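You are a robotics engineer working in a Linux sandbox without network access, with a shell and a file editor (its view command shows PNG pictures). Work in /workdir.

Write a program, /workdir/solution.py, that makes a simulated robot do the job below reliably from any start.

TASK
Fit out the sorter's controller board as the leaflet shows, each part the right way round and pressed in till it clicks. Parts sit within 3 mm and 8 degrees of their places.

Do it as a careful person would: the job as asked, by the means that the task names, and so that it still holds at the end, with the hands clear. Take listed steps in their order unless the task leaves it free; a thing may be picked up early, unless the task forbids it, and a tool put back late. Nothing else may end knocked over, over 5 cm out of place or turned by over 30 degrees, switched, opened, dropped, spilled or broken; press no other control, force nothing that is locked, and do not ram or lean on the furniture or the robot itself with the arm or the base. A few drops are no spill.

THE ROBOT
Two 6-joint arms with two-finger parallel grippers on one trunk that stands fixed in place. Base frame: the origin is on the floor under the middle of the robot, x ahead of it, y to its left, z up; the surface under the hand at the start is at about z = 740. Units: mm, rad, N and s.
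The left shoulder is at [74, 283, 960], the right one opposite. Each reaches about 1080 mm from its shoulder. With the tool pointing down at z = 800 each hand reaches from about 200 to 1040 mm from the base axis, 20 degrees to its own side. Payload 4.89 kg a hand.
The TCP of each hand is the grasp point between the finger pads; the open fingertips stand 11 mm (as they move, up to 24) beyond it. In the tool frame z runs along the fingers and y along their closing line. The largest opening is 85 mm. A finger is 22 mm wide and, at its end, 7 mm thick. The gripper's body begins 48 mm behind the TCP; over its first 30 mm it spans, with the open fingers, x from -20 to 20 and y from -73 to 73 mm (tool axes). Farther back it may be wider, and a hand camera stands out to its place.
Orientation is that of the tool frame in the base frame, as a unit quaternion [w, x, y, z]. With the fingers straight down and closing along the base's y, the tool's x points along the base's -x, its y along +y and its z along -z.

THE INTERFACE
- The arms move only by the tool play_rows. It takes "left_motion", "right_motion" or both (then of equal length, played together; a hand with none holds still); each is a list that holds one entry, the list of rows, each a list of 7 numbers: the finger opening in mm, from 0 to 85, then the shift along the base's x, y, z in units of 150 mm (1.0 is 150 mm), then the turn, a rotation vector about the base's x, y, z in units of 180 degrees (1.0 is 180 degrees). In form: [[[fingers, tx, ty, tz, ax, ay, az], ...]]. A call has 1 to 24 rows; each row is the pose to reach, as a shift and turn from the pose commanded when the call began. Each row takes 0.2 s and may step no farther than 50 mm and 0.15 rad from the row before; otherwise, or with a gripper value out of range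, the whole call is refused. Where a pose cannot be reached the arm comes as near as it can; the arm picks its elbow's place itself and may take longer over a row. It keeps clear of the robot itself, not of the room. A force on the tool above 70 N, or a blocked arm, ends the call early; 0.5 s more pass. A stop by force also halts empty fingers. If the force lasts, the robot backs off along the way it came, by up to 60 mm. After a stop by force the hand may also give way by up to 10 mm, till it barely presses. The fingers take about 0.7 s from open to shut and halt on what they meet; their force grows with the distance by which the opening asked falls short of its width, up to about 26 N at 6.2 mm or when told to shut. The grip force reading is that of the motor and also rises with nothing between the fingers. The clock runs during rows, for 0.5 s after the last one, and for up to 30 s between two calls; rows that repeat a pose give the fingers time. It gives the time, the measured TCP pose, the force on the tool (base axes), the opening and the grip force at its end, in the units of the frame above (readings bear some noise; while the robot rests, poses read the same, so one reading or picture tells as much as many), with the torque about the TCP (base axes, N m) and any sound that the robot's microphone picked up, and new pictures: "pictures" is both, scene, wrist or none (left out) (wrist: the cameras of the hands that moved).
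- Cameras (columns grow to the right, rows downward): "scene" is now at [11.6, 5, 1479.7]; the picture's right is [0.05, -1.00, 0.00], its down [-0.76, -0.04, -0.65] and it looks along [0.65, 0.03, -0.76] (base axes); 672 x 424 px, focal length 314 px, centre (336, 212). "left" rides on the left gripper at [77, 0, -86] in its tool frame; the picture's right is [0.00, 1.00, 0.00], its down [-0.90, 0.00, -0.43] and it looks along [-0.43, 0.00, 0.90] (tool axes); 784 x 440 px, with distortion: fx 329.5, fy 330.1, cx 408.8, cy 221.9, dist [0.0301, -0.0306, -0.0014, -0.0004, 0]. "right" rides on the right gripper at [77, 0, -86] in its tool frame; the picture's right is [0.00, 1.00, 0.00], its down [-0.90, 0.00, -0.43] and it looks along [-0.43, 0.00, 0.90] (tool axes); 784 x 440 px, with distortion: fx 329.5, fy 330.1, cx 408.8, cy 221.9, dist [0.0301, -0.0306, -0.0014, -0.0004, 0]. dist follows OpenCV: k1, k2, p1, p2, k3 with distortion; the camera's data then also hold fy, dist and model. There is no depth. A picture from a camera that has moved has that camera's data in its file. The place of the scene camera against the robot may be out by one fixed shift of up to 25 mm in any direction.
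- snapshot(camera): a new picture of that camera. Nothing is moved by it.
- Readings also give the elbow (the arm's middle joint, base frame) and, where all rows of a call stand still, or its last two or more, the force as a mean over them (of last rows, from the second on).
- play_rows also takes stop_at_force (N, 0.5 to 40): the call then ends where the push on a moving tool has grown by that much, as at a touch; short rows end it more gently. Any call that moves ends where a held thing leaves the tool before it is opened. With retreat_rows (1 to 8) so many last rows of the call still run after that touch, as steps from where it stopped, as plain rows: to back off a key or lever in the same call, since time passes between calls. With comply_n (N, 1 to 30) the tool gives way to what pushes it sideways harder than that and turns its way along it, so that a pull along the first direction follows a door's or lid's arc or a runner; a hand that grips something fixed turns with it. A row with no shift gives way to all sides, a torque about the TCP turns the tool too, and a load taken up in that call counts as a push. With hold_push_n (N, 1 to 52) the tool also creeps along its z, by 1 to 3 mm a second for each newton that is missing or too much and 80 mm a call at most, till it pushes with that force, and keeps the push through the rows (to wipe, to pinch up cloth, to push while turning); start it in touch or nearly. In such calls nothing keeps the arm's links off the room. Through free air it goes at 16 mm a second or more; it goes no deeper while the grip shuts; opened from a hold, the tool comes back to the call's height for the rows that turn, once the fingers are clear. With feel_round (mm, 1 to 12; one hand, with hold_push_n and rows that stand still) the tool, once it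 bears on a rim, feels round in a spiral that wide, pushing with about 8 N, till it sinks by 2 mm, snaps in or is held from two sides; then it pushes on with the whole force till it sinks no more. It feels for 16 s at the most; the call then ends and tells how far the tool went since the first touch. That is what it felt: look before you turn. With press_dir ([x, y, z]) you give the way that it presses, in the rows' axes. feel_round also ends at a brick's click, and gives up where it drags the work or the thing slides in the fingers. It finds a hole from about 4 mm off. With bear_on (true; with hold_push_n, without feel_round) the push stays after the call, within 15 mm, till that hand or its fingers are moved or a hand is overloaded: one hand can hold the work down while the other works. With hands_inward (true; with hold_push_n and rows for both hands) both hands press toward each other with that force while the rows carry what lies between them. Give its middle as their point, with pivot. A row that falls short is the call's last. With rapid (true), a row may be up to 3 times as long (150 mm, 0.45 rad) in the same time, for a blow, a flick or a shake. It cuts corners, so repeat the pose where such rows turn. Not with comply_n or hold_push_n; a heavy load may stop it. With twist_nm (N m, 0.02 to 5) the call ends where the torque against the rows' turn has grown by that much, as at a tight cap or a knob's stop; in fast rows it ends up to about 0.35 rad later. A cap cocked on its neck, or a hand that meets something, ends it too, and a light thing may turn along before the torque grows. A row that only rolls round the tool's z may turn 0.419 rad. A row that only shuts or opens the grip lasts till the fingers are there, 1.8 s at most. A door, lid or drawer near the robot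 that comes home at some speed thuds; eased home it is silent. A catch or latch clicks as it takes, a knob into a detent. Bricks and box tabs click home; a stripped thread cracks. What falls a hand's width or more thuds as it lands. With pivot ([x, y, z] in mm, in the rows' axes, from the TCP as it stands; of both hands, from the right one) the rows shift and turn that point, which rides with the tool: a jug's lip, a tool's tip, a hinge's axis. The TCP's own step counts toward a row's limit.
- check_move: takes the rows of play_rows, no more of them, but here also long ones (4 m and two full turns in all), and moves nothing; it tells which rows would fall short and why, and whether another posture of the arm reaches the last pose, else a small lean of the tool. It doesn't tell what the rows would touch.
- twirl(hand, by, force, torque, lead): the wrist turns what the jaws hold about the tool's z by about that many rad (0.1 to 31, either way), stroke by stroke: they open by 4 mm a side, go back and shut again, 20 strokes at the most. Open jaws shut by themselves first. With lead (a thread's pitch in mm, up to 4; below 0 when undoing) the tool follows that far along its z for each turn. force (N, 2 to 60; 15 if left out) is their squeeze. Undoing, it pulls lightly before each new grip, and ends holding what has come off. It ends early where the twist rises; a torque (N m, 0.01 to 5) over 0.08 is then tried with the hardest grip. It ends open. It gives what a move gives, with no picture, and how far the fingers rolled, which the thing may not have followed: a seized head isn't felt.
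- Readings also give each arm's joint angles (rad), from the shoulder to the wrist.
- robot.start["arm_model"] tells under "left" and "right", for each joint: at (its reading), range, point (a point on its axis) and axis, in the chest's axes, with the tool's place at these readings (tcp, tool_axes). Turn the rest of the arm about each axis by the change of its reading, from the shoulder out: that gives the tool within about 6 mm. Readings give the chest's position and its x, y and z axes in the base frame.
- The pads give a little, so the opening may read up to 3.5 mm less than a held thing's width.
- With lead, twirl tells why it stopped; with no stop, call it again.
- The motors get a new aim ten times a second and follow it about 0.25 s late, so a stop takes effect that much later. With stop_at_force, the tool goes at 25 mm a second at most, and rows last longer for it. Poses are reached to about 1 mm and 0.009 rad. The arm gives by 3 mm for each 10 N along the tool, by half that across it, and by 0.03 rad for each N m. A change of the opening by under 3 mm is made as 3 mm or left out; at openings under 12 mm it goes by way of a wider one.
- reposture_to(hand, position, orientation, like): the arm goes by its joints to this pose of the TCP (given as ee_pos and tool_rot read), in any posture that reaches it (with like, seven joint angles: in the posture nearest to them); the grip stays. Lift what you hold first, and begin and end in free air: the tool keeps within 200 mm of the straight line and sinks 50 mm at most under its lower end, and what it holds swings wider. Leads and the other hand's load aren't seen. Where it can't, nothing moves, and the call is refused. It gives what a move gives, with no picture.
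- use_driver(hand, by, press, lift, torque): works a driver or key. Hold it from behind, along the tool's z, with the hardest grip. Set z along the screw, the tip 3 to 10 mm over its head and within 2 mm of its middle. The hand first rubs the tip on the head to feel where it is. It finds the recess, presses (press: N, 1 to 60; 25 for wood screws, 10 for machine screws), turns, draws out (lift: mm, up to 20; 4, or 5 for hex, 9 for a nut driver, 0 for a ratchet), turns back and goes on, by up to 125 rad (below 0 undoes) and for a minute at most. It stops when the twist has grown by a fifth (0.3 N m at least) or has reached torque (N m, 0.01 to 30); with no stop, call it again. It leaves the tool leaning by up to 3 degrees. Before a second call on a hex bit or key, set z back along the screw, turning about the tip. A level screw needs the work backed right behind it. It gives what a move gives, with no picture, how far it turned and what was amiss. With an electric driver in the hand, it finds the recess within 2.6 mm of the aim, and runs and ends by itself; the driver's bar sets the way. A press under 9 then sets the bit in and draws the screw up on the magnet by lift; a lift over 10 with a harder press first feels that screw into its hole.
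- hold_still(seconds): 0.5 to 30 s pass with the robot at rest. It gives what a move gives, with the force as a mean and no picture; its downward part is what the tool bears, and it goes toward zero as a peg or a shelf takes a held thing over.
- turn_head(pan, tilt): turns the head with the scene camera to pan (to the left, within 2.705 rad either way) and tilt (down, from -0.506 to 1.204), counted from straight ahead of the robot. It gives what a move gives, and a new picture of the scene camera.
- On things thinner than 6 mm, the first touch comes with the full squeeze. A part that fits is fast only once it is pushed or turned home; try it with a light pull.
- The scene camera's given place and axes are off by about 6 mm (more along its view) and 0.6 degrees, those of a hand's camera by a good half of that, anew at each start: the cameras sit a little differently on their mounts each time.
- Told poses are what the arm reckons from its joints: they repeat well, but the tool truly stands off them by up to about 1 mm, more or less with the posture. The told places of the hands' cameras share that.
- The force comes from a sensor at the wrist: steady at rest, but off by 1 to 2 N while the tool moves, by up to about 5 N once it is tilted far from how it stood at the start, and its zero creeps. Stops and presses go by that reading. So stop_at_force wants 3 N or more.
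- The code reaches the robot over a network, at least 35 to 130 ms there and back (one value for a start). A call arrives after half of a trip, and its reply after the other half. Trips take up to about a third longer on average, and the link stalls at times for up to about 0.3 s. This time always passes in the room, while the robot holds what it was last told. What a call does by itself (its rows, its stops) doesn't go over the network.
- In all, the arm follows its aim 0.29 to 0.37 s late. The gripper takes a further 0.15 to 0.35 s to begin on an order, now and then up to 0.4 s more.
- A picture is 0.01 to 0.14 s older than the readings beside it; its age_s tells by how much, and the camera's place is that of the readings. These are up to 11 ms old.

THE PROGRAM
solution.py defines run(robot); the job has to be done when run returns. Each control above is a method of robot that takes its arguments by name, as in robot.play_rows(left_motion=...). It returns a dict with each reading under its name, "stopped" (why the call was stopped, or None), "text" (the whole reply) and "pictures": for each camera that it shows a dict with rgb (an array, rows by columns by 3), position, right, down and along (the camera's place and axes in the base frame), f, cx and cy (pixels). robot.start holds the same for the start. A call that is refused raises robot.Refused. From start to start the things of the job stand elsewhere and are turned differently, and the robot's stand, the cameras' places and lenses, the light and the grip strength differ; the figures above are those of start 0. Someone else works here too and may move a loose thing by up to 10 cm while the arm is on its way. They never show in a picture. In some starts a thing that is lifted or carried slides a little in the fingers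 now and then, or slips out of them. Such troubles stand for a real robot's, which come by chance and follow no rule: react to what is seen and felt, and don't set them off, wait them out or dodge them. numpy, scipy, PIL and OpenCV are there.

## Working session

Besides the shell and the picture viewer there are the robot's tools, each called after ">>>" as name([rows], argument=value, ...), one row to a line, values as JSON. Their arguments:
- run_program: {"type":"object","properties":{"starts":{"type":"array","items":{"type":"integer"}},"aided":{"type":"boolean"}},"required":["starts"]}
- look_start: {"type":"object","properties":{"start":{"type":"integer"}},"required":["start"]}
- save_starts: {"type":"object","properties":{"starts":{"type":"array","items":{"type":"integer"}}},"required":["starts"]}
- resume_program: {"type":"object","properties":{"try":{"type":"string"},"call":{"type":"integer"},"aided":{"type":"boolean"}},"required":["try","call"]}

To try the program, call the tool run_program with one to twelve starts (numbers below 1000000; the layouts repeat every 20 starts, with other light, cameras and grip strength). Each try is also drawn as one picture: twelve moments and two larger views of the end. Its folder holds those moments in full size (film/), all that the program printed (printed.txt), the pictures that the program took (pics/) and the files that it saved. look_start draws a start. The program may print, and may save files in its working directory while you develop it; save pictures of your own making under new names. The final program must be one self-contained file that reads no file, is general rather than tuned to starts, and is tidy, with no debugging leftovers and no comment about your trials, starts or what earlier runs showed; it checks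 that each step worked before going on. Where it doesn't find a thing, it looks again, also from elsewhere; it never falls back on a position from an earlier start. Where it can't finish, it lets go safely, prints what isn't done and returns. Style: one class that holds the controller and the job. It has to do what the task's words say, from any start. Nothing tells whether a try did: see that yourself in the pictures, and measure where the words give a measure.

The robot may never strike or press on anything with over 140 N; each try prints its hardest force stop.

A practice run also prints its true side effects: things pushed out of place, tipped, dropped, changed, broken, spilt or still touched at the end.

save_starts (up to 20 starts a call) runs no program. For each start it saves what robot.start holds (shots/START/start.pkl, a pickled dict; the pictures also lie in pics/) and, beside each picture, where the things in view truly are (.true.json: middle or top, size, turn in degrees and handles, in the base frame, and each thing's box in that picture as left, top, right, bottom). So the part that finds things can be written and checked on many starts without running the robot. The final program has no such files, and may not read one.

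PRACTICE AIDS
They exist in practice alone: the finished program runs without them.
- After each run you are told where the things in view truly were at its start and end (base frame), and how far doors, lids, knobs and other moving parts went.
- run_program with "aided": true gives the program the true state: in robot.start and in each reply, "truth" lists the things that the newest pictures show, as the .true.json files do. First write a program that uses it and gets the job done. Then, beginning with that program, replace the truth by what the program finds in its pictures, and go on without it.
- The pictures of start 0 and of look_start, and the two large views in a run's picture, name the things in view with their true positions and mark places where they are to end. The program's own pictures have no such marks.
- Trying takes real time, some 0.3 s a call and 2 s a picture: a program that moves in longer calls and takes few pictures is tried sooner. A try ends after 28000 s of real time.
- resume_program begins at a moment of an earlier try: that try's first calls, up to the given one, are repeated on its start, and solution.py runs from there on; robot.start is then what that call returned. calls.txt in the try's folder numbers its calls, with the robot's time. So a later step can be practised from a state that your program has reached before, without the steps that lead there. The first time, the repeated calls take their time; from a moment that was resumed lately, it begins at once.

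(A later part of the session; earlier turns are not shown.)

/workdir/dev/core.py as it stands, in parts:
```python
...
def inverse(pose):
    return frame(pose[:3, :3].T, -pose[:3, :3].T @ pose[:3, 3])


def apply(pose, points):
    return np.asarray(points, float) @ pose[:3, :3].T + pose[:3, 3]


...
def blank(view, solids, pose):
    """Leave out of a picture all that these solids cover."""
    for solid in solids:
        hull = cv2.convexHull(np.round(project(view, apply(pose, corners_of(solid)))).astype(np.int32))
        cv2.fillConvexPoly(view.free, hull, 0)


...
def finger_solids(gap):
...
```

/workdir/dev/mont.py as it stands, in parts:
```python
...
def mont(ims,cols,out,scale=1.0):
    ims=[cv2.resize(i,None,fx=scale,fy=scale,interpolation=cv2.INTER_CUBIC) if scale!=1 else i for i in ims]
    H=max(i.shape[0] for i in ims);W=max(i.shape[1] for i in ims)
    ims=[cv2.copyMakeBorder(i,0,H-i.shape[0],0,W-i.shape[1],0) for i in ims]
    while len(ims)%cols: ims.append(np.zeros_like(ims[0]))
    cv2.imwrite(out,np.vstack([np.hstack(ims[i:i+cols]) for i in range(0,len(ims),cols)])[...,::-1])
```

```bash
cd /workdir; cat src/a_geo.py src/b_models.py
```

```text
"""Fits out the sorter's controller board.

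The hand cameras are calibrated on the board itself. Each part is then found by fitting its
model to the pictures, picked up, passed to the other hand if it lies on its side, measured
once more in the fingers and pressed into its socket till it clicks.

Lengths are in mm. The kit's frame has its origin on the mat under the board's middle, x to
the right and y away from the reader. A part's frame has its origin where it meets its socket.
"""
import functools
import itertools
import math
from types import SimpleNamespace

import cv2
import numpy as np
from scipy.optimize import least_squares
from scipy.spatial.transform import Rotation


# ---------------------------------------------------------------- poses

def frame(rot=None, at=(0, 0, 0)):
    """A 4 x 4 pose."""
    pose = np.eye(4)
    if rot is not None:
        pose[:3, :3] = rot
    pose[:3, 3] = at
    return pose


def shift(x, y, z):
    return frame(None, (x, y, z))


def turn(axis, degrees):
    i, j = {'x': (1, 2), 'y': (2, 0), 'z': (0, 1)}[axis]
    pose, c, s = np.eye(4), math.cos(math.radians(degrees)), math.sin(math.radians(degrees))
    pose[[i, i, j, j], [i, j, i, j]] = c, -s, s, c
    return pose


def inverse(pose):
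    return frame(pose[:3, :3].T, -pose[:3, :3].T @ pose[:3, 3])


def apply(pose, points):
    return np.asarray(points, float) @ pose[:3, :3].T + pose[:3, 3]


def nudge(steps):
    """The pose for a step of three shifts and a rotation vector, or the poses for many."""
    steps = np.asarray(steps, float)
    poses = np.tile(np.eye(4), (*steps.shape[:-1], 1, 1))
    poses[..., :3, :3] = Rotation.from_rotvec(steps[..., 3:]).as_matrix()
    poses[..., :3, 3] = steps[..., :3]
    return poses


def step_of(pose):
    return np.r_[pose[:3, 3], Rotation.from_matrix(pose[:3, :3]).as_rotvec()]


def unit(v):
    return v / (np.linalg.norm(v, axis=-1, keepdims=True) + 1e-12)


def apart(a, b):
    """How many millimetres and degrees lie between two poses."""
    step = step_of(inverse(a) @ b)
    return np.linalg.norm(step[:3]), math.degrees(np.linalg.norm(step[3:]))


def swing(a, b):
    """The rotation vector that takes direction a to direction b by the shortest way."""
    normal = np.cross(a, b)
    return unit(normal) * math.atan2(np.linalg.norm(normal), np.dot(a, b))


# ---------------------------------------------------------------- solids

def prism(outline, z0, z1, colour):
    return np.array(outline, float), z0, z1, colour


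def box(x, y, dx, dy, z0, z1, colour=None):
    signs = ((-1, -1), (1, -1), (1, 1), (-1, 1))
    return prism([(x + a * dx / 2, y + b * dy / 2) for a, b in signs], z0, z1, colour)


def rod(x, y, diameter, z0, z1, colour=None, sides=12):
    a = np.arange(sides) * 2 * math.pi / sides
    return prism(np.c_[x + diameter / 2 * np.cos(a), y + diameter / 2 * np.sin(a)], z0, z1, colour)


def keyed(x, y, dx, dy, cut, z0, z1, colour):
    """A box whose two front corners are cut off."""
    a, b = dx / 2, dy / 2
    outline = [(-a, cut - b), (cut - a, -b), (a - cut, -b), (a, cut - b), (a, b), (-a, b)]
    return prism(np.add(outline, (x, y)), z0, z1, colour)


def corners_of(solid):
    outline, z0, z1, _ = solid
    return np.vstack([np.c_[outline, np.full(len(outline), z)] for z in (z0, z1)])


def make_shape(solids, pitch):
    """A union of upright convex prisms, with points along its edges at about that pitch."""
    normals, offsets, first, ends, faces, smooth = [], [], [], [], [], []
    for solid in solids:
        low, high = np.split(corners_of(solid), 2)
        n, base = len(low), len(normals)
        first.append(base)
        for i in range(n):
            j = (i + 1) % n
            normals.append(unit(np.cross(low[j] - low[i], (0, 0, 1.0))))
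            offsets.append(normals[-1] @ low[i])
            ends += [(high[i], high[j]), (low[i], low[j]), (low[j], high[j])]
            faces += [(base + i, base + n + 1), (base + i, base + n), (base + i, base + j)]
            smooth += [False, False, n > 8]
        normals += [(0, 0, -1.0), (0, 0, 1.0)]
        offsets += [-solid[1], solid[2]]
    ends = np.array(ends)
    low, high = ends.min((0, 1)), ends.max((0, 1))
    shape = SimpleNamespace(solids=solids, normals=np.array(normals), offsets=np.array(offsets), first=first,
                            corners=ends[:, 0], low=low, high=high, middle=(low + high) / 2)
    span = ends[:, 1] - ends[:, 0]
    length = np.linalg.norm(span, axis=1)
    count = np.where(length < 0.3, 0, np.maximum(1, np.round(length / pitch))).astype(int)
    edge = np.repeat(np.arange(len(count)), count)
    along = np.concatenate([(np.arange(n) + 0.5) / n for n in count if n])
    points, sides = ends[edge, 0] + along[:, None] * span[edge], shape.normals[np.array(faces)[edge]]
    bare = (distance(shape, points + 0.04 * sides[:, 0] - 0.1 * sides[:, 1]) > 0) \
        | (distance(shape, points + 0.04 * sides[:, 1] - 0.1 * sides[:, 0]) > 0)
    edge = edge[bare]
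    shape.points, shape.sides, shape.tangents = points[bare], sides[bare], unit(span[edge])
    shape.lengths, shape.smooth = length[edge] / count[edge], np.array(smooth)[edge]
    return shape


def distance(shape, points):
    """About how far points lie outside a shape; negative inside."""
    heights = points @ shape.normals.T - shape.offsets
    return np.maximum.reduceat(heights, shape.first, axis=-1).min(-1)


def cast(shape, starts, ends):
    """How far (0 to 1) along each segment a shape is met; inf where it isn't."""
    a = (np.atleast_2d(starts) @ shape.normals.T - shape.offsets).astype(np.float32)
    b = (np.atleast_2d(ends) @ shape.normals.T - shape.offsets).astype(np.float32)
    with np.errstate(divide='ignore', invalid='ignore'):
        t = a / (a - b)
    enter = np.maximum.reduceat(np.where(a > 0, np.where(b > 0, np.float32(2), t), np.float32(0)), shape.first, axis=1)
    leave = np.minimum.reduceat(np.where(b > 0, t, np.float32(1)), shape.first, axis=1)
    return np.where(enter < np.minimum(leave, 1), enter, np.inf).min(1)


def visible(shape, eye):
    """Indices of the shape's edge points that show from eye."""
    facing = np.einsum('nkj,nj->nk', shape.sides, unit(eye - shape.points)) > 0.02
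    index = np.flatnonzero(np.where(shape.smooth, facing[:, 0] != facing[:, 1], facing.any(1)))
    lift = np.where(facing[index, :, None], 0.06, -0.03) * shape.sides[index]
    return index[np.isinf(cast(shape, shape.points[index] + lift.sum(1), eye))]


# ---------------------------------------------------------------- pictures

def make_view(picture):
    """A picture with its lens, its camera's pose (right, down, along) and the things known to be in the way."""
    u, _, v = np.linalg.svd(np.array([picture[k] for k in ('right', 'down', 'along')], float).T)
    rgb = np.ascontiguousarray(picture['rgb'], np.uint8)
    return SimpleNamespace(rgb=rgb, free=np.ones(rgb.shape[:2], np.uint8), pose=frame(u @ v, picture['position']),
                           focal=np.array([picture['f'], picture.get('fy', picture['f'])]),
                           centre=np.array([picture['cx'], picture['cy']]) - 0.5,
                           lens=np.array(picture.get('dist', np.zeros(5)), float), blockers=[], slopes=None)


def pixels(view, local):
    """Pixels of points given in the camera's axes."""
    depth = np.maximum(local[..., 2], 1.0)
    x, y = local[..., 0] / depth, local[..., 1] / depth
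    r = np.minimum(x * x + y * y, 2.4)
    k1, k2, p1, p2, k3 = view.lens.astype(local.dtype)
    gain = 1 + r * (k1 + r * (k2 + r * k3))
    u = x * gain + 2 * p1 * x * y + p2 * (r + 2 * x * x)
    v = y * gain + 2 * p2 * x * y + p1 * (r + 2 * y * y)
    return (np.stack([u, v], -1) * view.focal + view.centre).astype(local.dtype)


def project(view, points):
    return pixels(view, apply(inverse(view.pose), points))


def sample(view, points):
    """The colours at a grid of points, and which of the points the picture shows."""
    local = apply(inverse(view.pose), points).astype(np.float32)
    uv = pixels(view, local)
    shown = (cv2.remap(view.free, uv, None, cv2.INTER_NEAREST) > 0) \
        & (np.hypot(local[..., 0], local[..., 1]) < 1.5 * local[..., 2])
    return cv2.remap(view.rgb, uv, None, cv2.INTER_CUBIC, borderMode=cv2.BORDER_REPLICATE), shown


def blank(view, solids, pose):
    """Leave out of a picture all that these solids cover."""
    for solid in solids:
        hull = cv2.convexHull(np.round(project(view, apply(pose, corners_of(solid)))).astype(np.int32))
        cv2.fillConvexPoly(view.free, hull, 0)


def shows(view, points, margin=3):
    """Which points lie within the picture and behind nothing known."""
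    uv = project(view, points)
    shown = ((uv > margin) & (uv < np.array(view.rgb.shape[1::-1]) - 1 - margin)).all(-1)
    u, v = np.round(uv[shown]).astype(int).T
    shown[shown] = view.free[v, u] > 0
    for shape, pose in view.blockers:
        back = inverse(pose)
        shown[shown] = np.isinf(cast(shape, apply(back, points[shown]), apply(back, view.pose[:3, 3])))
    return shown


def find_edges(view, points, tangents, reach):
    """Search across a model's edges for the picture's.

    Gives for each point the pixels that it moves across its edge per millimetre in x, y and z,
    the pixels that it is off, and a weight."""
    if view.slopes is None:
        smooth = cv2.GaussianBlur(view.rgb.astype(np.float32), (0, 0), 0.7)
        view.slopes = [cv2.Scharr(smooth, cv2.CV_32F, 1 - k, k) / 32 for k in (0, 1)]
    uv = project(view, points)
    normal = unit((project(view, points + 0.1 * tangents) - uv)[:, ::-1] * (1, -1))
    lever = np.stack([((project(view, points + 0.01 * axis) - uv) * normal).sum(1) / 0.01 for axis in np.eye(3)], 1)
    offsets = np.arange(-reach - 0.5, reach + 0.6, 0.5)
    grid = (uv[:, None] + offsets[None, :, None] * normal[:, None]).astype(np.float32)
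    gx, gy = (cv2.remap(slope, grid, None, cv2.INTER_LINEAR) for slope in view.slopes)
    nx, ny = normal[:, 0, None, None], normal[:, 1, None, None]
    across = np.linalg.norm(gx * nx + gy * ny, axis=2)
    power = np.maximum(across - 0.7 * np.linalg.norm(gy * nx - gx * ny, axis=2), 0)[:, 1:-1]
    left, mid, right = across[:, :-2], across[:, 1:-1], across[:, 2:]
    power = np.where((mid >= left) & (mid > right), power, 0)
    best = (power / (power + 12) * np.exp(-0.5 * (offsets[1:-1] / (0.6 * reach)) ** 2)).argmax(1)
    left, mid, right, power = (a[np.arange(len(uv)), best] for a in (left, mid, right, power))
    fine = np.clip(0.25 * (left - right) / np.minimum(left - 2 * mid + right, -1e-3), -0.5, 0.5)
    return lever, offsets[best + 1] + fine, np.clip((power - 2) / 8, 0, 1)


def fit_edges(shape, pose, views, reaches, slack):
    """Move a shape till its edges lie on those of the pictures; gives the pose and the share of edges found.

    slack tells how far it is likely to be off, along and about its own axes."""
    first, prior, centred = pose, np.diag(np.array(slack, float) ** -2), shift(*shape.middle)
    for reach in reaches:
        rows = [np.zeros((1, 8))]
        for view in views:
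            index = visible(shape, apply(inverse(pose), view.pose[:3, 3]))
            index = index[shows(view, apply(pose, shape.points[index]), reach + 2)]
            if len(index):
                points = shape.points[index]
                lever, gap, weight = find_edges(view, apply(pose, points), shape.tangents[index] @ pose[:3, :3].T, reach)
                lever = lever @ pose[:3, :3]
                rows.append(np.c_[lever, np.cross(points - shape.middle, lever), gap, weight])
        rows = np.vstack(rows)
        slope, gap, weight = rows[:, :6], rows[:, 6], rows[:, 7]
        moved, step = step_of(inverse(first @ centred) @ pose @ centred), np.zeros(6)
        for width in (1, 0.5, 0.3, 0.3, 0.3):
            trusted = slope.T * (0.3 * weight / (1 + ((gap - slope @ step) / (width * reach)) ** 2) ** 2)
            step = np.linalg.solve(trusted @ slope + prior, trusted @ gap - prior @ moved)
        pose = pose @ centred @ nudge(step) @ inverse(centred)
    return pose, float((weight * np.exp(-0.5 * (gap - slope @ step) ** 2)).mean())


# ---------------------------------------------------------------- the kit

PIN = 7.0
TABLE, HOLDER_TOP, BOARD_TOP, SOCKET_TOP = -8.0, 10.0, 12.6, 21.6


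def relay(colour):
    return [box(0, 0, 23.8, 19.8, 0, 22.9, colour),
            box(-6, 0, 1.2, 6.1, -PIN, 0, 'steel'), box(5, 0, 6.3, 1.2, -PIN, 0, 'steel')]


def fuse(colour):
    return [box(0, 0, 19, 4.4, 0, 12.4, colour), box(0, 0, 20, 6, 12.4, 15, colour)] \
        + [box(x, 0, 5.2, 1.3, -PIN, 0, 'steel') for x in (-5.5, 5.5)]


def plug(ways):
    width, places = 5.08 * ways, 5.08 * (np.arange(ways) - (ways - 1) / 2)
    return [box(0, -1.5, width, 13, 0, 16, 'green'), keyed(0, 0, width - 1.4, 7, 2.4, -PIN, 0, 'green')] \
        + [box(x, -7.95, 3.3, 0.25, 4, 8.4, 'hole') for x in places] \
        + [rod(x, 1.5, 3.6, 15.9, 16.15, 'steel', 10) for x in places]


def module(colour, width, depth, row, back, front):
    """A small circuit board on a long and a short row of pins."""
    return [box(0, 0, width, depth, 7, 8.6, colour)] \
        + [box(0, y, n + 0.7, 2.8, 0, 7, 'black') for y, n in ((row, back), (-row, front))] \
        + [box(0, y, n, 2.1, -PIN, 0, 'brass') for y, n in ((row, back), (-row, front))]


SOLIDS = {
    'display': module('white', 40, 29, 11, 18, 6) + [box(0, 0, 34, 17, 8.6, 10.5, 'black')],
    'processor': module('navy', 54, 26, 10, 44, 34)
    + [box(11.5, 0, 19, 14.2, 8.6, 11.8, 'steel'), box(-23.5, 0, 7, 8, 8.6, 11.7, 'steel'),
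       box(-8.8, 0, 7.8, 7.8, 8.6, 10.1, 'black')],
    'driver': module('red', 22, 20, 7.5, 18, 12) + [box(0, 0, 13.7, 11, 8.6, 11.2, 'steel')]
    + [box(3.1 * i, 0, 1.3, 11, 11.2, 21, 'steel') for i in range(-2, 3)],
    'blue relay': relay('blue'), 'orange relay': relay('orange'),
    'yellow fuse': fuse('yellow'), 'red fuse': fuse('red'), 'purple fuse': fuse('purple'),
    'short plug': plug(3), 'medium plug': plug(4), 'long plug': plug(5),
    'knob': [rod(0, 0, 20, 0, 16, 'white', 24)],
    'buzzer': [rod(0, 0, 17.6, 0, 13, 'black', 24), rod(0, 0, 5, -PIN, 0, 'brass')],
}
SHAPES = {name: make_shape(solids, 1.0) for name, solids in SOLIDS.items()}

# The leaflet's steps, in their order: each part and where it goes on the board.
PLACES = [('display', -22, 2), ('processor', -90, 2),
          ('driver', 30, 2), ('driver', 72, 2),
          ('blue relay', -104, 52), ('orange relay', -62, 52), ('blue relay', -20, 52), ('orange relay', 22, 52),
          ('yellow fuse', 110, 60), ('red fuse', 110, 28), ('purple fuse', 110, -4),
          ('short plug', -104, -50), ('long plug', -60, -50), ('short plug', -14, -50), ('medium plug', 30, -50),
          ('knob', 92, -50), ('buzzer', 66, 52)]
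FOOTPRINTS = {'display': (26, 30), 'processor': (52, 28), 'driver': (25, 23), 'relay': (26, 22), 'fuse': (24, 10),
              'short plug': (19.4, 13), 'medium plug': (24.4, 13), 'long plug': (29.4, 13),
              'knob': (14, 14), 'buzzer': (16, 16)}
HOLDERS = [('relay', -305, 85, 0), ('relay', -245, 85, 90), ('relay', -185, 85, 0), ('driver', -305, 10, 90),
           ('display', -205, 10, 0), ('fuse', -305, -65, 0), ('short plug', -245, -65, 0),
           ('medium plug', -185, -65, 90), ('buzzer', 185, 85, 0), ('relay', 245, 85, 0), ('driver', 305, 85, 0),
           ('processor', 200, 10, 0), ('long plug', 295, 10, 0), ('fuse', 185, -65, 0),
           ('short plug', 245, -65, 90), ('fuse', 305, -65, 90)]


def footprint(name):
    return FOOTPRINTS.get(name) or FOOTPRINTS[name.split()[-1]]


def slots(name, x, y):
    """The openings in a socket's top: each is its pin with some play."""
    found = []
    for outline, z0, _, _ in SOLIDS[name]:
        if z0 < 0:
            middle, half = (outline.max(0) + outline.min(0)) / 2, np.ptp(outline, axis=0) / 2
            wide = middle + (outline - middle) * (half + 0.65) / half
            found.append(prism(wide + (x, y), SOCKET_TOP - 0.1, SOCKET_TOP + 0.12, 'hole'))
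    return found


MAT = box(3, 25, 683, 287, TABLE, 0, 'mat')
PLATE = box(0, 0, 268, 168, 0, BOARD_TOP - 1.6, 'steel')
CAPACITORS = [rod(x, y, 6, BOARD_TOP, 18.5, 'navy') for x, y in ((56.5, -41.5), (56.5, -53.5), (116, -34))]
HOLDER_SOLIDS = [box(x, y, *np.add(footprint(name), 6)[::-1 if turned else 1], 0, HOLDER_TOP, 'pink')
                 for name, x, y, turned in HOLDERS]
BOARD_SOLIDS = [box(0, 0, 260, 160, BOARD_TOP - 1.6, BOARD_TOP, 'board')] \
    + [box(x, y, *footprint(name), BOARD_TOP, SOCKET_TOP,
           'green' if 'plug' in name else 'steel' if name == 'knob' else 'black') for name, x, y in PLACES] \
    + [rod(x, y, 6, SOCKET_TOP, SOCKET_TOP + 9, 'steel') for name, x, y in PLACES if name == 'knob']
SLOT_SOLIDS = [solid for place in PLACES for solid in slots(*place)]
BOARD = make_shape(BOARD_SOLIDS + SLOT_SOLIDS, 2.0)
LEAFLET = make_shape([box(-62, 20, 430, 40, 0, 310)], 15.0)
LEAFLET_POSE = shift(0, 178, TABLE) @ turn('x', -30)


# ---------------------------------------------------------------- the arms and hands

HANDS = ('left', 'right')
OTHER = {'left': 'right', 'right': 'left'}
SIDE = {'left': 1, 'right': -1}
DOWN = turn('y', 180)
PAD_WIDTH, PAD_THICKNESS, PAD_LENGTH = 22.0, 7.0, 37.5
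LONGEST_STRETCH, LARGEST_ROLL = 805.0, 168.0


def tip_depth(gap):
    """How far the fingertips stand beyond the TCP at that opening."""
    return math.sqrt(57.5 ** 2 - (gap / 2 - 5.5) ** 2) - 33.3


def finger_solids(gap):
    tip, solids = tip_depth(gap), []
    for side in (-1, 1):
        solids += [box(0, side * (gap + PAD_THICKNESS) / 2, PAD_WIDTH, PAD_THICKNESS, tip - PAD_LENGTH, tip),
                   box(0, side * (gap / 2 + 10.5), 16, 7, tip - 45, tip - 9),
                   box(0, side * (gap / 2 + 7.5), 40, 15, tip - 75, tip - PAD_LENGTH),
                   box(0, side * (gap / 2 + 24), 30, 18, tip - 80, tip - 43)]
    return solids


@functools.lru_cache(maxsize=None)
def finger_shape(gap):
    return make_shape(finger_solids(gap), 2.5)


WRIST = make_shape([box(0, 0, 76, 130, -110, -45), box(77, 0, 60, 50, -130, -62), rod(0, 0, 95, -300, -110)], 25.0)


def posture(hand, pose):
    """For a tool pose: how far the arm is stretched, its last joint's angle in degrees, and
    the sine of the angle that keeps its wrist from locking up."""
    axis = pose[:3, 2]
    wrist = pose[:3, 3] - 242.2 * axis - (60, SIDE[hand] * 420, 960)
    heading = math.atan2(wrist[1], wrist[0]) + SIDE[hand] * math.asin(min(1, 134 / math.hypot(*wrist[:2])))
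    ahead = np.array([math.cos(heading), math.sin(heading), 0])
    link = np.cross((-ahead[1], ahead[0], 0), axis)
    knuckle = wrist + 100 * unit(link)
    roll = math.atan2(pose[:3, 0] @ np.cross(axis, link), pose[:3, 0] @ link)
    return math.hypot(knuckle @ ahead, knuckle[2]), math.degrees(roll), np.linalg.norm(link)


def reaches(hand, pose):
    stretch, roll, bend = posture(hand, pose)
    return 250 < stretch < LONGEST_STRETCH and abs(roll) < LARGEST_ROLL and bend > 0.3


def glide(hand, start, end, step):
    """The rows from start to end: a straight line, turning the way that the last joint allows."""
    rolls = [posture(hand, pose)[1] for pose in (start, end)]
    lean = swing(start[:3, 2], end[:3, 2])
    length, degrees = apart(start, end)
    count = max(1, math.ceil(length / step), math.ceil(degrees / 8.2))
    while True:
        track = [start]
        for share in np.arange(1, count) / count:
            pose = frame(Rotation.from_rotvec(share * lean).as_matrix() @ start[:3, :3],
                         start[:3, 3] + share * (end[:3, 3] - start[:3, 3]))
            track.append(pose @ turn('z', rolls[0] + share * (rolls[1] - rolls[0]) - posture(hand, pose)[1]))
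        track.append(end)
        widest = max(apart(a, b)[1] for a, b in zip(track, track[1:]))
        if widest < 8.4 or count > 150:
            return track[1:]
        count = max(count + 1, int(count * widest / 8.4))
```

```bash
cd /workdir; cat src/c_kit.py src/f_job.py; cat dev/build.py dev/collect.py
```

```text
# ---------------------------------------------------------------- finding the kit

PAINT = {'table': (75, 125, 105), 'mat': (140, 145, 160), 'pink': (215, 170, 180), 'board': (35, 110, 60),
         'black': (45, 45, 48), 'green': (80, 165, 90), 'steel': (190, 190, 190), 'hole': (20, 25, 20)}


def plane_points(half, grain):
    x, y = np.meshgrid(*(np.arange(-h, h + grain / 2, grain) for h in half))
    return np.stack([x, y, 0 * x], -1)


def blurred(image, sigma):
    return cv2.GaussianBlur(image.astype(np.float32), (0, 0), sigma)


def contrast(rgb, shown):
    """Local contrast of brightness and colour, which light and lens leave much the same."""
    r, g, b = np.moveaxis(np.log(rgb.astype(np.float32) + 20), -1, 0)
    layers = np.dstack([(r + g + b) / 4, g - r, g - b]) * shown[..., None]
    return (layers - blurred(layers, 12) / (blurred(shown, 12)[..., None] + 1e-3)) * shown[..., None]


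def draw_kit(eye, half, grain):
    """The kit as seen from eye, laid out in the plane of its board."""
    size = plane_points(half, grain).shape[:2]
    drawing = np.full((*size, 3), PAINT['table'], np.uint8)
    for outline, z0, z1, colour in [MAT] + HOLDER_SOLIDS + BOARD.solids:
        ends = [eye[:2] + (outline - eye[:2]) * (eye[2] - BOARD_TOP) / (eye[2] - z) for z in (z0, z1)]
        for points, shade in ((np.vstack(ends), 0.6), (ends[1], 1.0)):
            hull = cv2.convexHull(np.round((points + half) / grain * 16).astype(np.int32))
            cv2.fillConvexPoly(drawing, hull, [shade * c for c in PAINT[colour]], cv2.LINE_AA, 4)
    return contrast(drawing, np.ones(size, bool))


def match_kit(view, guess, half, play, grain, turns, lifts):
    """Slide a drawing of the kit over the picture; gives the kit's pose and how well it fits."""
    drawing = draw_kit(apply(inverse(guess), view.pose[:3, 3]), half, grain)
    grid = plane_points(np.add(half, play), grain) + (0, 0, BOARD_TOP)
    best = (guess, -1.0)
    for degrees, lift in itertools.product(turns, lifts):
        pose = guess @ shift(0, 0, lift) @ turn('z', degrees)
        seen = contrast(*sample(view, apply(pose, grid)))
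        _, score, _, (u, v) = cv2.minMaxLoc(cv2.matchTemplate(seen, drawing, cv2.TM_CCORR_NORMED))
        if score > best[1]:
            best = (pose @ shift(u * grain - play, v * grain - play, 0), score)
    return best


def sight_board(view, guess, play):
    """The kit's pose from one close picture of its board, and the share of its edges found."""
    pose, _ = match_kit(view, guess, (160, 104), play, 2, (-4, -2, 0, 2, 4), range(-24, 25, 8))
    pose, _ = match_kit(view, pose, (160, 104), 5, 1, (-1, 0, 1), range(-6, 7, 2))
    return fit_edges(BOARD, pose, [view], (4, 3, 3, 2, 2, 1.5), (5, 5, 5, 0.02, 0.02, 0.02))


def solve_mount(sightings, mount):
    """Where a camera truly sits on its hand, and where the kit stands as that arm reckons.

    Each sighting is the tool's pose and the kit's pose in the camera's axes."""
    kit = sightings[0][0] @ mount @ sightings[0][1]
    noise = np.array([0.12, 0.12, 0.2, 0.0015, 0.0015, 0.001])
    slack = np.repeat([6.0, 0.01, 30.0, 0.05], 3)

    def misfit(x):
        errors = [step_of(inverse(tool @ mount @ nudge(x[:6]) @ seen) @ kit @ nudge(x[6:])) for tool, seen in sightings]
        return np.r_[(errors / noise).ravel(), x / slack]

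    x = least_squares(misfit, np.zeros(12), x_scale=slack).x
    return mount @ nudge(x[:6]), kit @ nudge(x[6:]), float(np.sqrt(np.mean(misfit(x)[:-12] ** 2)))


# ---------------------------------------------------------------- the controller and the job

CRUISE = 105.0
BOARD_LOOKS = [(260, 0, 25), (190, -65, 45), (190, 0, -5), (190, 65, 45), (175, 0, 55)]
SIDE_LOOKS = [(280, -90, 0), (300, 30, -65), (280, 130, 0), (300, 30, 65), (300, 20, 0)]


class GiveUp(Exception):
    """The step at hand can't be done as it was planned."""


class BoardFitter:
    def __init__(self, robot):
        self.robot, self.reply = robot, robot.start
        self.aim = {hand: self.tool(hand) for hand in HANDS}
        self.gap = {hand: min(85.0, robot.start[hand + '_width']) for hand in HANDS}
        self.told_mount = {hand: inverse(self.tool(hand)) @ make_view(robot.start['pictures'][hand]).pose
                           for hand in HANDS}
        self.mount = dict(self.told_mount)
        self.kit = {hand: shift(650, 0, 748) @ turn('z', -90) for hand in HANDS}

    # ------------------------------------------------------------ moving

    def tool(self, hand):
        w, x, y, z = self.reply[hand + '_tool_rot']
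        return frame(Rotation.from_quat([x, y, z, w]).as_matrix(), self.reply[hand + '_ee_pos'])

    def play(self, tracks, rest=0, pictures=None, **options):
        """Play each hand's rows of poses; gives whether they ran to their end."""
        count = max(map(len, tracks.values())) + rest
        tracks = {hand: track + track[-1:] * (count - len(track)) for hand, track in tracks.items()}
        for first in range(0, count, 24):
            parts = {hand: [self.aim[hand]] + track[first:first + 24] for hand, track in tracks.items()}
            motions = {hand + '_motion': [[[float(self.gap[hand]), *((pose - part[0])[:3, 3] / 150).tolist(),
                                            *(step_of(pose @ inverse(part[0]))[3:] / math.pi).tolist()]
                                           for pose in part[1:]]] for hand, part in parts.items()}
            if pictures and first + 24 >= count:
                motions['pictures'] = pictures
            self.reply = self.robot.play_rows(**motions, **options)
            for hand, part in parts.items():
                self.follow(hand, part if self.reply['stopped'] else part[-1:] * 2)
            if self.reply['stopped']:
                return False
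        return True

    def follow(self, hand, track):
        """Keep track of the commanded pose, from which rows are counted: it lies on the track just played."""
        tool = self.tool(hand)
        nearest = []
        for a, b in zip(track, track[1:]):
            way = (b - a)[:3, 3]
            share = np.clip((tool - a)[:3, 3] @ way / (way @ way + 1e-9), 0, 1)
            nearest.append(frame((b if share > 0.5 else a)[:3, :3], a[:3, 3] + share * way))
        aim = min(nearest, key=lambda pose: np.dot(apart(pose, tool), (1, 1)))
        length, degrees = apart(aim, tool)
        self.aim[hand] = aim @ nudge(step_of(inverse(aim) @ tool) * (1 if length > 2.5 or degrees > 1.5 else 0.1))

    def line(self, hand, *poses, step=45.0):
        track = [self.aim[hand]]
        for pose in poses:
            track += glide(hand, track[-1], pose, step)
        return track[1:]

    def clears_leaflet(self, hand, pose, gap, margin=8.0):
        points = np.vstack([finger_shape(round(gap)).corners, WRIST.points])
        return distance(LEAFLET, apply(inverse(self.kit[hand] @ LEAFLET_POSE) @ pose, points)).min() > margin

    def route(self, hand, goal):
        """Rows that go up, across over everything on the table, and down to the goal."""
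        start = self.aim[hand]
        for height in (CRUISE, 170, 240, 330):
            over = [shift(0, 0, max(0, self.kit[hand][2, 3] + height - pose[2, 3])) @ pose for pose in (start, goal)]
            across = glide(hand, *over, 45.0)
            if all(self.clears_leaflet(hand, pose, self.gap[hand]) for pose in across):
                up, down = (glide(hand, a, b, 45.0) if apart(a, b)[0] > 0.01 else []
                            for a, b in ((start, over[0]), (over[1], goal)))
                return up + across + down
        raise GiveUp('there is no way past the leaflet')

    def travel(self, goals, **options):
        """Bring each hand to its goal through free air."""
        for _ in range(3):
            arrived = self.play({hand: self.route(hand, goal) for hand, goal in goals.items()}, **options)
            if arrived and all(np.less(apart(self.tool(hand), goal), 3).all() for hand, goal in goals.items()):
                return
        raise GiveUp('a hand did not get where it was sent')

    def home(self, hand):
        return shift(420, SIDE[hand] * 400, self.kit[hand][2, 3] + 200) @ DOWN

    # ------------------------------------------------------------ looking

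    def view(self, hand):
        """The picture that this hand's camera took with the last move."""
        view = make_view(self.reply['pictures'][hand])
        view.hand = hand
        view.tool = frame(view.pose[:3, :3] @ self.told_mount[hand][:3, :3].T, self.reply[hand + '_ee_pos'])
        view.pose = view.tool @ self.mount[hand]
        view.gap = self.reply[hand + '_width']
        blank(view, finger_solids(view.gap), view.tool)
        return view

    def vantage(self, hand, target, far, yaw, pitch=25.0):
        """A tool pose whose camera looks at target from that far, pitched from the vertical towards yaw,
        or as near to that as the arm and the leaflet allow."""
        lean = math.degrees(math.acos(self.mount[hand][2, 2]))
        for share, more in sorted(itertools.product((1, 0.8, 0.6, 0.3, 0), range(0, 41, 8)),
                                  key=lambda choice: choice[1] - 40 * choice[0]):
            pose = turn('z', share * yaw) @ turn('y', lean - min(pitch + more, 60)) @ DOWN
            camera = pose @ self.mount[hand]
            pose = shift(*(target - far * camera[:3, 2] - camera[:3, 3])) @ pose
            if reaches(hand, pose) and self.clears_leaflet(hand, pose, self.gap[hand]):
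                return pose
        raise GiveUp('a place to look at is out of reach')

    def find_kit(self):
        """Find the kit roughly with the head's camera, turning the head if need be."""
        picture = self.reply['pictures']['scene']
        for pan, tilt in ((0, 0.9), (0.45, 0.9), (-0.45, 0.9), (0, 0.6), (0, 0.9)):
            view = make_view(picture)
            kit, _ = match_kit(view, self.kit['left'], (360, 200), 320, 4, range(-40, 41, 4), [0])
            kit, score = match_kit(view, kit, (360, 200), 24, 4, range(-3, 4), [0])
            if score > 0.4:
                self.kit = {hand: kit for hand in HANDS}
                return
            self.travel({hand: self.home(hand) for hand in HANDS})
            self.reply = self.robot.turn_head(pan=pan, tilt=tilt)
            picture = self.reply['pictures']['scene']
        raise GiveUp('the board was not found')

    def calibrate(self):
        """Each hand in turn looks at the board from all sides, while the other looks over its half of the table."""
        views = []
        for hand in HANDS:
            other, sightings = OTHER[hand], []
            for (far, yaw, pitch), (x, y, side_yaw) in zip(BOARD_LOOKS, SIDE_LOOKS):
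                middle, side = apply(self.kit[hand], [(0, 0, BOARD_TOP), (SIDE[hand] * x, y, 0)])
                self.travel({hand: self.vantage(hand, middle, far, yaw, pitch),
                             other: self.vantage(other, side, 280, side_yaw)}, rest=1, pictures='wrist')
                view = self.view(hand)
                views += [view, self.view(other)]
                kit, share = sight_board(view, self.kit[hand], 20 if sightings else 60)
                if share > 0.45:
                    sightings.append((view.tool, inverse(view.pose) @ kit))
                    self.kit[hand] = kit
            if len(sightings) < 4:
                raise GiveUp('the board could not be measured')
            self.mount[hand], self.kit[hand], misfit = solve_mount(sightings, self.mount[hand])
            print(hand, len(sightings), round(misfit, 2), np.round(self.kit[hand][:3, 3], 2), np.round(self.mount[hand][:3, 3], 2))
            if hand == HANDS[0]:
                self.kit[other] = self.kit[hand]
        for view in views:
            view.pose = view.tool @ self.mount[view.hand]
        return views
import glob,sys
src=''.join(open(f).read() for f in sorted(glob.glob('/workdir/src/?_*.py')))
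open('/workdir/dev/core.py','w').write(src)
if len(sys.argv)>1:
    extra='' if sys.argv[1]=='final' else '\n\n'+open('/workdir/dev/'+sys.argv[1]).read()
    open('/workdir/solution.py','w').write(src+extra)
import pickle
def pack(v,**k): return dict(png=cv2.imencode('.png',v.rgb)[1],hand=v.hand,tool=v.tool,pose=v.pose,gap=v.gap,focal=v.focal,centre=v.centre,lens=v.lens,**k)
class Spy:
    def __init__(s,r): s.r=r; s.start=r.start; s.Refused=r.Refused; s.truth=[]; s.note(r.start)
    def note(s,rep):
        for t in rep.get('truth') or []:
            if 'lead' in t['name'] or 'cloth' in t['name'] or 'controller' in t['name'] or max(t.get('size',[99]))>60: continue
            if not any(u['name']==t['name'] and np.linalg.norm(np.subtract(u['centre'],t['centre']))<12 for u in s.truth): s.truth.append(t)
        return rep
    def __getattr__(s,n): return lambda **k:s.note(getattr(s.r,n)(**k))
def run(robot):
    spy=Spy(robot); f=BoardFitter(spy); f.find_kit(); V=[pack(v,tag='survey') for v in f.calibrate()]
    rng=np.random.default_rng(int(abs(robot.start['left_ee_pos'][0])*10)); K=f.kit['left']
    def X(t): return apply(inverse(K),t['centre'])[0]
    done=set(); f.gap={h:36 for h in HANDS}
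    while True:
        todo=sorted((i for i in range(len(spy.truth)) if i not in done),key=lambda i:X(spy.truth[i]))
        if not todo: break
        pick={}
        for h in HANDS:
            c=[i for i in todo if (X(spy.truth[i])<0)==(h=='left')]
            if c: pick[h]=c[0]
        if len(pick)==2 and X(spy.truth[pick['right']])-X(spy.truth[pick['left']])<330: del pick['left']
        done|=set(pick.values()); yaws={}
        for h,i in pick.items():
            for k in range(200):
                a=rng.uniform(-130,130); b=a+rng.choice([-70,70]); c=np.array(spy.truth[i]['centre'])+rng.normal(0,2,3)
                P=[f.vantage(h,c,175,y) for y in(a,b)]
                if all(reaches(h,p) and f.clears_leaflet(h,p,36) for p in P): break
            else: P=[f.vantage(h,c,200,y,40) for y in(-30,30)]; print('far',spy.truth[i])
            yaws[h]=P
        for k in(0,1):
            g={h:P[k] for h,P in yaws.items()}
            for h in HANDS:
                if h not in g and apart(f.aim[h],f.home(h))[0]>10: g[h]=f.home(h)
            try: f.travel(g,rest=1,pictures='wrist')
            except GiveUp as e: print('giveup',e,f.reply['text'][-300:]); continue
            for h in yaws: V.append(pack(f.view(h),tag=pick[h]))
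    pickle.dump(dict(views=V,truth=spy.truth,kit=f.kit,mount=f.mount),open('data.pkl','wb')); print(len(spy.truth),len(V))
```

```bash
cd /workdir; cat dev/mont.py dev/sheet.py; cat dev/ex3.py; cat > dev/ds.py <<'E'
import pickle,glob,sys
sys.path.insert(0,'/workdir/dev')
from core import *
def path(s):
    c=sorted(glob.glob(f'/workdir/runs/0[01][089]_start{s}/data.pkl')); return c[-1]
def unpack(d):
    v=SimpleNamespace(rgb=cv2.imdecode(d['png'],1),pose=d['pose'],focal=d['focal'],centre=d['centre'],lens=d['lens'],blockers=[],slopes=None,hand=d['hand'],tool=d['tool'],gap=d['gap'],tag=d['tag'])
    v.free=np.ones(v.rgb.shape[:2],np.uint8); blank(v,finger_solids(v.gap),v.tool); return v
def short(n):
    return {'red driver board':'driver','processor board':'processor','display board':'display','black buzzer':'buzzer','white knob':'knob'}.get(n,n.replace(' terminal',''))
def load(s):
    d=pickle.load(open(path(s),'rb')); D=SimpleNamespace(**d); D.views=[unpack(v) for v in D.views]
    for t in D.truth: t['kind']=short(t['name'])
    return D
E
python - <<'E'
import sys; sys.path.insert(0,'dev')
from ds import *
from mont import mont
D=load(3)
for i,t in enumerate(D.truth): print(i,t['kind'],np.round(apply(inverse(D.kit['left']),t['centre'])),t.get('yaw'),t.get('tilt'),t['size'])
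mont([v.rgb for v in D.views[1:20:2]],2,'pics/a.png',1)
E
```

```text
import cv2,numpy as np,pickle,sys
def mont(ims,cols,out,scale=1.0):
    ims=[cv2.resize(i,None,fx=scale,fy=scale,interpolation=cv2.INTER_CUBIC) if scale!=1 else i for i in ims]
    H=max(i.shape[0] for i in ims);W=max(i.shape[1] for i in ims)
    ims=[cv2.copyMakeBorder(i,0,H-i.shape[0],0,W-i.shape[1],0) for i in ims]
    while len(ims)%cols: ims.append(np.zeros_like(ims[0]))
    cv2.imwrite(out,np.vstack([np.hstack(ims[i:i+cols]) for i in range(0,len(ims),cols)])[...,::-1])
import sys,glob,cv2,numpy as np
fs=sys.argv[2:]; W=1560; rows=[];cur=[];w=0
for f in fs:
    im=cv2.imread(f); s=float(sys.argv[1])/im.shape[0]; im=cv2.resize(im,None,fx=s,fy=s,interpolation=cv2.INTER_AREA)[:,:W].copy()
    cv2.putText(im,f.split('/')[-1][:-4],(3,12),0,.42,(0,255,255))
    if w+im.shape[1]>W: rows.append(cur);cur=[];w=0
    cur.append(im);w+=im.shape[1]
rows.append(cur)
rows=[np.hstack(r) for r in rows]; cv2.imwrite('/workdir/pics/a.png',np.vstack([cv2.copyMakeBorder(r,0,0,0,W-r.shape[1],0) for r in rows]))
import sys
sys.path.insert(0,'/workdir/dev')
from exb import *
TOP=frame(np.diag([-1.,1,-1]))
def locate(e,h,name,P,yaws):
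    sh=SHAPES[name]; c=apply(P,sh.middle); V=[]
    for y in yaws:
        e.go(h,camera_at(c,190,y,25),rest=1); V.append(e.snap(h,name))
    P,q=fit_edges(sh,P,V,[4,3,2,2,1.5]); print(name,'fit',q,np.round(apply(P,sh.middle),1)); e.show(name,V,[(sh,P)],100)
    return P
def inhand(e,h,name,g):
    v=e.snap(h,name+' own'); sh=SHAPES[name]
    P,q=fit_edges(sh,v.tool@inverse(g),[v],[6,5,4,3,2,2],1.,.04); e.show(name+' own',[v],[(sh,P)],200)
    g2=inverse(P)@v.tool; print('inhand',q,np.round(step_of(g@inverse(g2)),3)); return g2
def probe(e,h,name,T,g,offsets):
    for dx,dy in offsets:
        S=T@shift(dx,dy,0)
        e.go(h,S@shift(0,0,12)@g,rest=1); e.go(h,S@shift(0,0,9.5)@g,rest=1)
        e.go(h,S@shift(0,0,-1)@g,step=2,stop_at_force=5)
        e.say('probe %s %s part at %s'%(dx,dy,np.round((inverse(T)@e.tool(h)@inverse(g))[:3,3],2)),h)
        e.go(h,shift(0,0,10)@e.tool(h))
def press(e,h,name,T,g):
    e.go(h,T@shift(0,0,12)@g,rest=1); e.go(h,T@shift(0,0,9.5)@g,rest=1)
    e.go(h,T@shift(0,0,3)@g,step=2,stop_at_force=5); z=e.tool(h)
    for k in range(14):
        e.go(h,shift(0,0,-1)@e.tool(h),rest=1); e.say('press part at %s'%np.round((inverse(T)@e.tool(h)@inverse(g))[:3,3],2),h)
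        if e.last[h+'_ft_force'][2]>32: break
    e.go(h,shift(0,0,4)@e.tool(h),rest=2); e.say('back',h)
    for k in range(3):
        e.go(h,shift(0,0,2)@e.tool(h),rest=1); e.say('pull part at %s'%np.round((inverse(T)@e.tool(h)@inverse(g))[:3,3],2),h)
        if e.last[h+'_ft_force'][2]<-4: break
    e.go(h,e.tool(h),gap=e.last[h+'_width']+8,rest=2); e.go(h,shift(0,0,80)@e.tool(h)); v=e.snap(h,name+' done'); e.show(name+' done',[v],[(SHAPES[name],T)])
def run(robot):
    e=X(robot); home={'left':down(0,[480,330,950]),'right':down(0,[480,-300,950])}
    e.move(**home)
    h='left'; name='display'; P=locate(e,h,name,e.K[h]@shift(-205,10,10.2),(0,-60))
    g=shift(0,0,4+23.8)@turn('z',-90)@turn('z',90)@TOP
    g=min((g,turn('z',180)@g),key=lambda g:-(P@g)[1,0])
    e.go(h,[shift(0,0,60)@P@g,shift(0,0,12)@P@g],gap=38); e.go(h,P@g,step=5,stop_at_force=6); e.go(h,e.tool(h),gap=0,rest=1); e.say('grip',h)
    g=inverse(P)@e.tool(h); T=e.K[h]@shift(-22,2,SOCKET_TOP)
    e.go(h,[shift(0,0,60)@e.tool(h),T@shift(0,0,40)@g],rest=1); g=inhand(e,h,name,g)
    probe(e,h,name,T,g,[(2,0),(1.4,0),(-1.4,0),(0,1.4),(0,-1.4),(.9,0),(-.9,0),(0,.9),(0,-.9)])
    press(e,h,name,T,g); e.go(h,home[h],gap=85); e.save()
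    # relay: right picks, left inserts
    A,B='right','left'; name='blue relay'; sh=SHAPES[name]
    c=[]
    for s in(1,-1):
        c.append(shift(772,-264,758)@turn('z',72)@turn('x',90*s)@shift(0,0,-8))
    V=[]
    for y in(0,60):
        e.go(A,camera_at([772,-264,758],190,y,25),rest=1); V.append(e.snap(A,name))
    P,q=max((fit_edges(sh,P,V,[4,3,2,2,1.5]) for P in c),key=lambda t:t[1]); e.show(name,V,[(sh,P)],100); print(q)
    up=np.sign(P[2,1])
    z=np.array([0,-up,0.]); x=np.array([0,0,-1.]); gA=frame(np.array([x,np.cross(z,x),z]).T,np.array([0,0,0])+z*(3-23.8))
    print('A tool',np.round(P@gA,2))
    e.go(A,[shift(0,0,70)@P@gA,shift(0,0,15)@P@gA],gap=33); e.go(A,P@gA,step=5,stop_at_force=6); e.go(A,e.tool(A),gap=0,rest=1); e.say('grip',A)
    gA=inverse(P)@e.tool(A)
    sg=1 if A=='left' else -1
    zA=np.array([0,-sg,-1])/2**.5; xA=np.array([0,sg,-1])/2**.5; HA=frame(np.array([xA,np.cross(zA,xA),zA]).T); HA[:3,3]=np.array([450,0,880])-apply(HA@inverse(gA),[0,0,8])
    H=HA@inverse(gA); gB=shift(0,0,13+23.8)@TOP; gB=min((gB,turn('z',180)@gB),key=lambda g:(H@g)[0,0])
    e.move(**{A:[shift(0,0,90)@e.tool(A),HA],B:[H@shift(0,0,45)@gB]},gaps={B:30},rest=1); e.say('meet',A); e.say('meet',B)
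    va,vb=e.snap(A,'meetA'),e.snap(B,'meetB'); H,q=fit_edges(sh,e.tool(A)@inverse(gA),[va,vb],[6,5,4,3,2,2],1.5,.05); e.show('meet',[va,vb],[(sh,H)],200)
    print(np.round(step_of(inverse(H)@e.tool(A)@inverse(gA)),3))
    e.go(B,H@shift(0,0,14)@gB); e.go(B,H@gB,step=5,stop_at_force=5); e.say('B in %s'%np.round(step_of(inverse(H@gB)@e.tool(B)),2),B)
    e.go(B,e.tool(B),gap=0,rest=1); e.say('B grip',B); e.say('A',A); va,vb=e.snap(A,'bothA'),e.snap(B,'bothB'); e.show('both',[va,vb],[(sh,H)],260)
    gB=inverse(H)@e.tool(B)
    e.go(A,e.tool(A),gap=36,rest=1); e.say('A open',B)
    T=e.K[B]@shift(-104,52,SOCKET_TOP)
    e.move(**{A:[e.tool(A)@shift(0,0,-50),home[A]],B:[e.tool(B),e.tool(B),e.tool(B)@shift(0,0,-40),T@shift(0,0,100)@gB,T@shift(0,0,45)@gB]},rest=1); e.say('over',B)
    gB=inhand(e,B,name,gB)
    probe(e,B,name,T,gB,[(2,0),(1.4,0),(-1.4,0),(0,1.4),(0,-1.4),(.9,0),(-.9,0),(0,.9),(0,-.9)])
    press(e,B,name,T,gB); e.go(B,home[B],gap=85); e.save()
0 blue relay [-170.  135.   10.] -151.0 90 [24.0, 20.0, 30.0]
1 orange relay [-289.  -86.   10.] -174.0 90 [24.0, 20.0, 30.0]
2 blue relay [ 232. -106.   10.] -52.0 90 [24.0, 20.0, 30.0]
3 orange relay [-105.  124.   10.] 139.0 90 [24.0, 20.0, 30.0]
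4 yellow fuse [-333.  -39.    2.] 73.0 86 [20.0, 6.0, 22.0]
5 red fuse [299. 121.   1.] -118.0 86 [20.0, 6.0, 22.0]
6 purple fuse [185. -65.  14.] -90.0 0 [20.0, 6.0, 22.0]
7 driver [-353.  156.    3.] -179.0 117 [22.0, 20.0, 28.0]
8 driver [298.  59.   9.] 179.0 112 [22.0, 20.0, 28.0]
9 processor [200.  10.  12.] -90.0 0 [54.0, 26.0, 19.0]
10 display [-205.   10.   11.] -90.0 0 [40.0, 29.0, 18.0]
11 short plug [-278.   87.    6.] -90.0 90 [15.0, 13.0, 23.0]
12 long plug [ 68. 157.   5.] -101.0 90 [25.0, 13.0, 23.0]
13 short plug [352. 103.   1.] 113.0 90 [15.0, 13.0, 23.0]
14 medium plug [-185.  -33.    6.] -140.0 90 [20.0, 13.0, 23.0]
15 buzzer [187. 112.   9.] -143.0 0 [18.0, 18.0, 20.0]
16 knob [129. 133.   7.] 2.0 0 [20.0, 20.0, 17.0]
```

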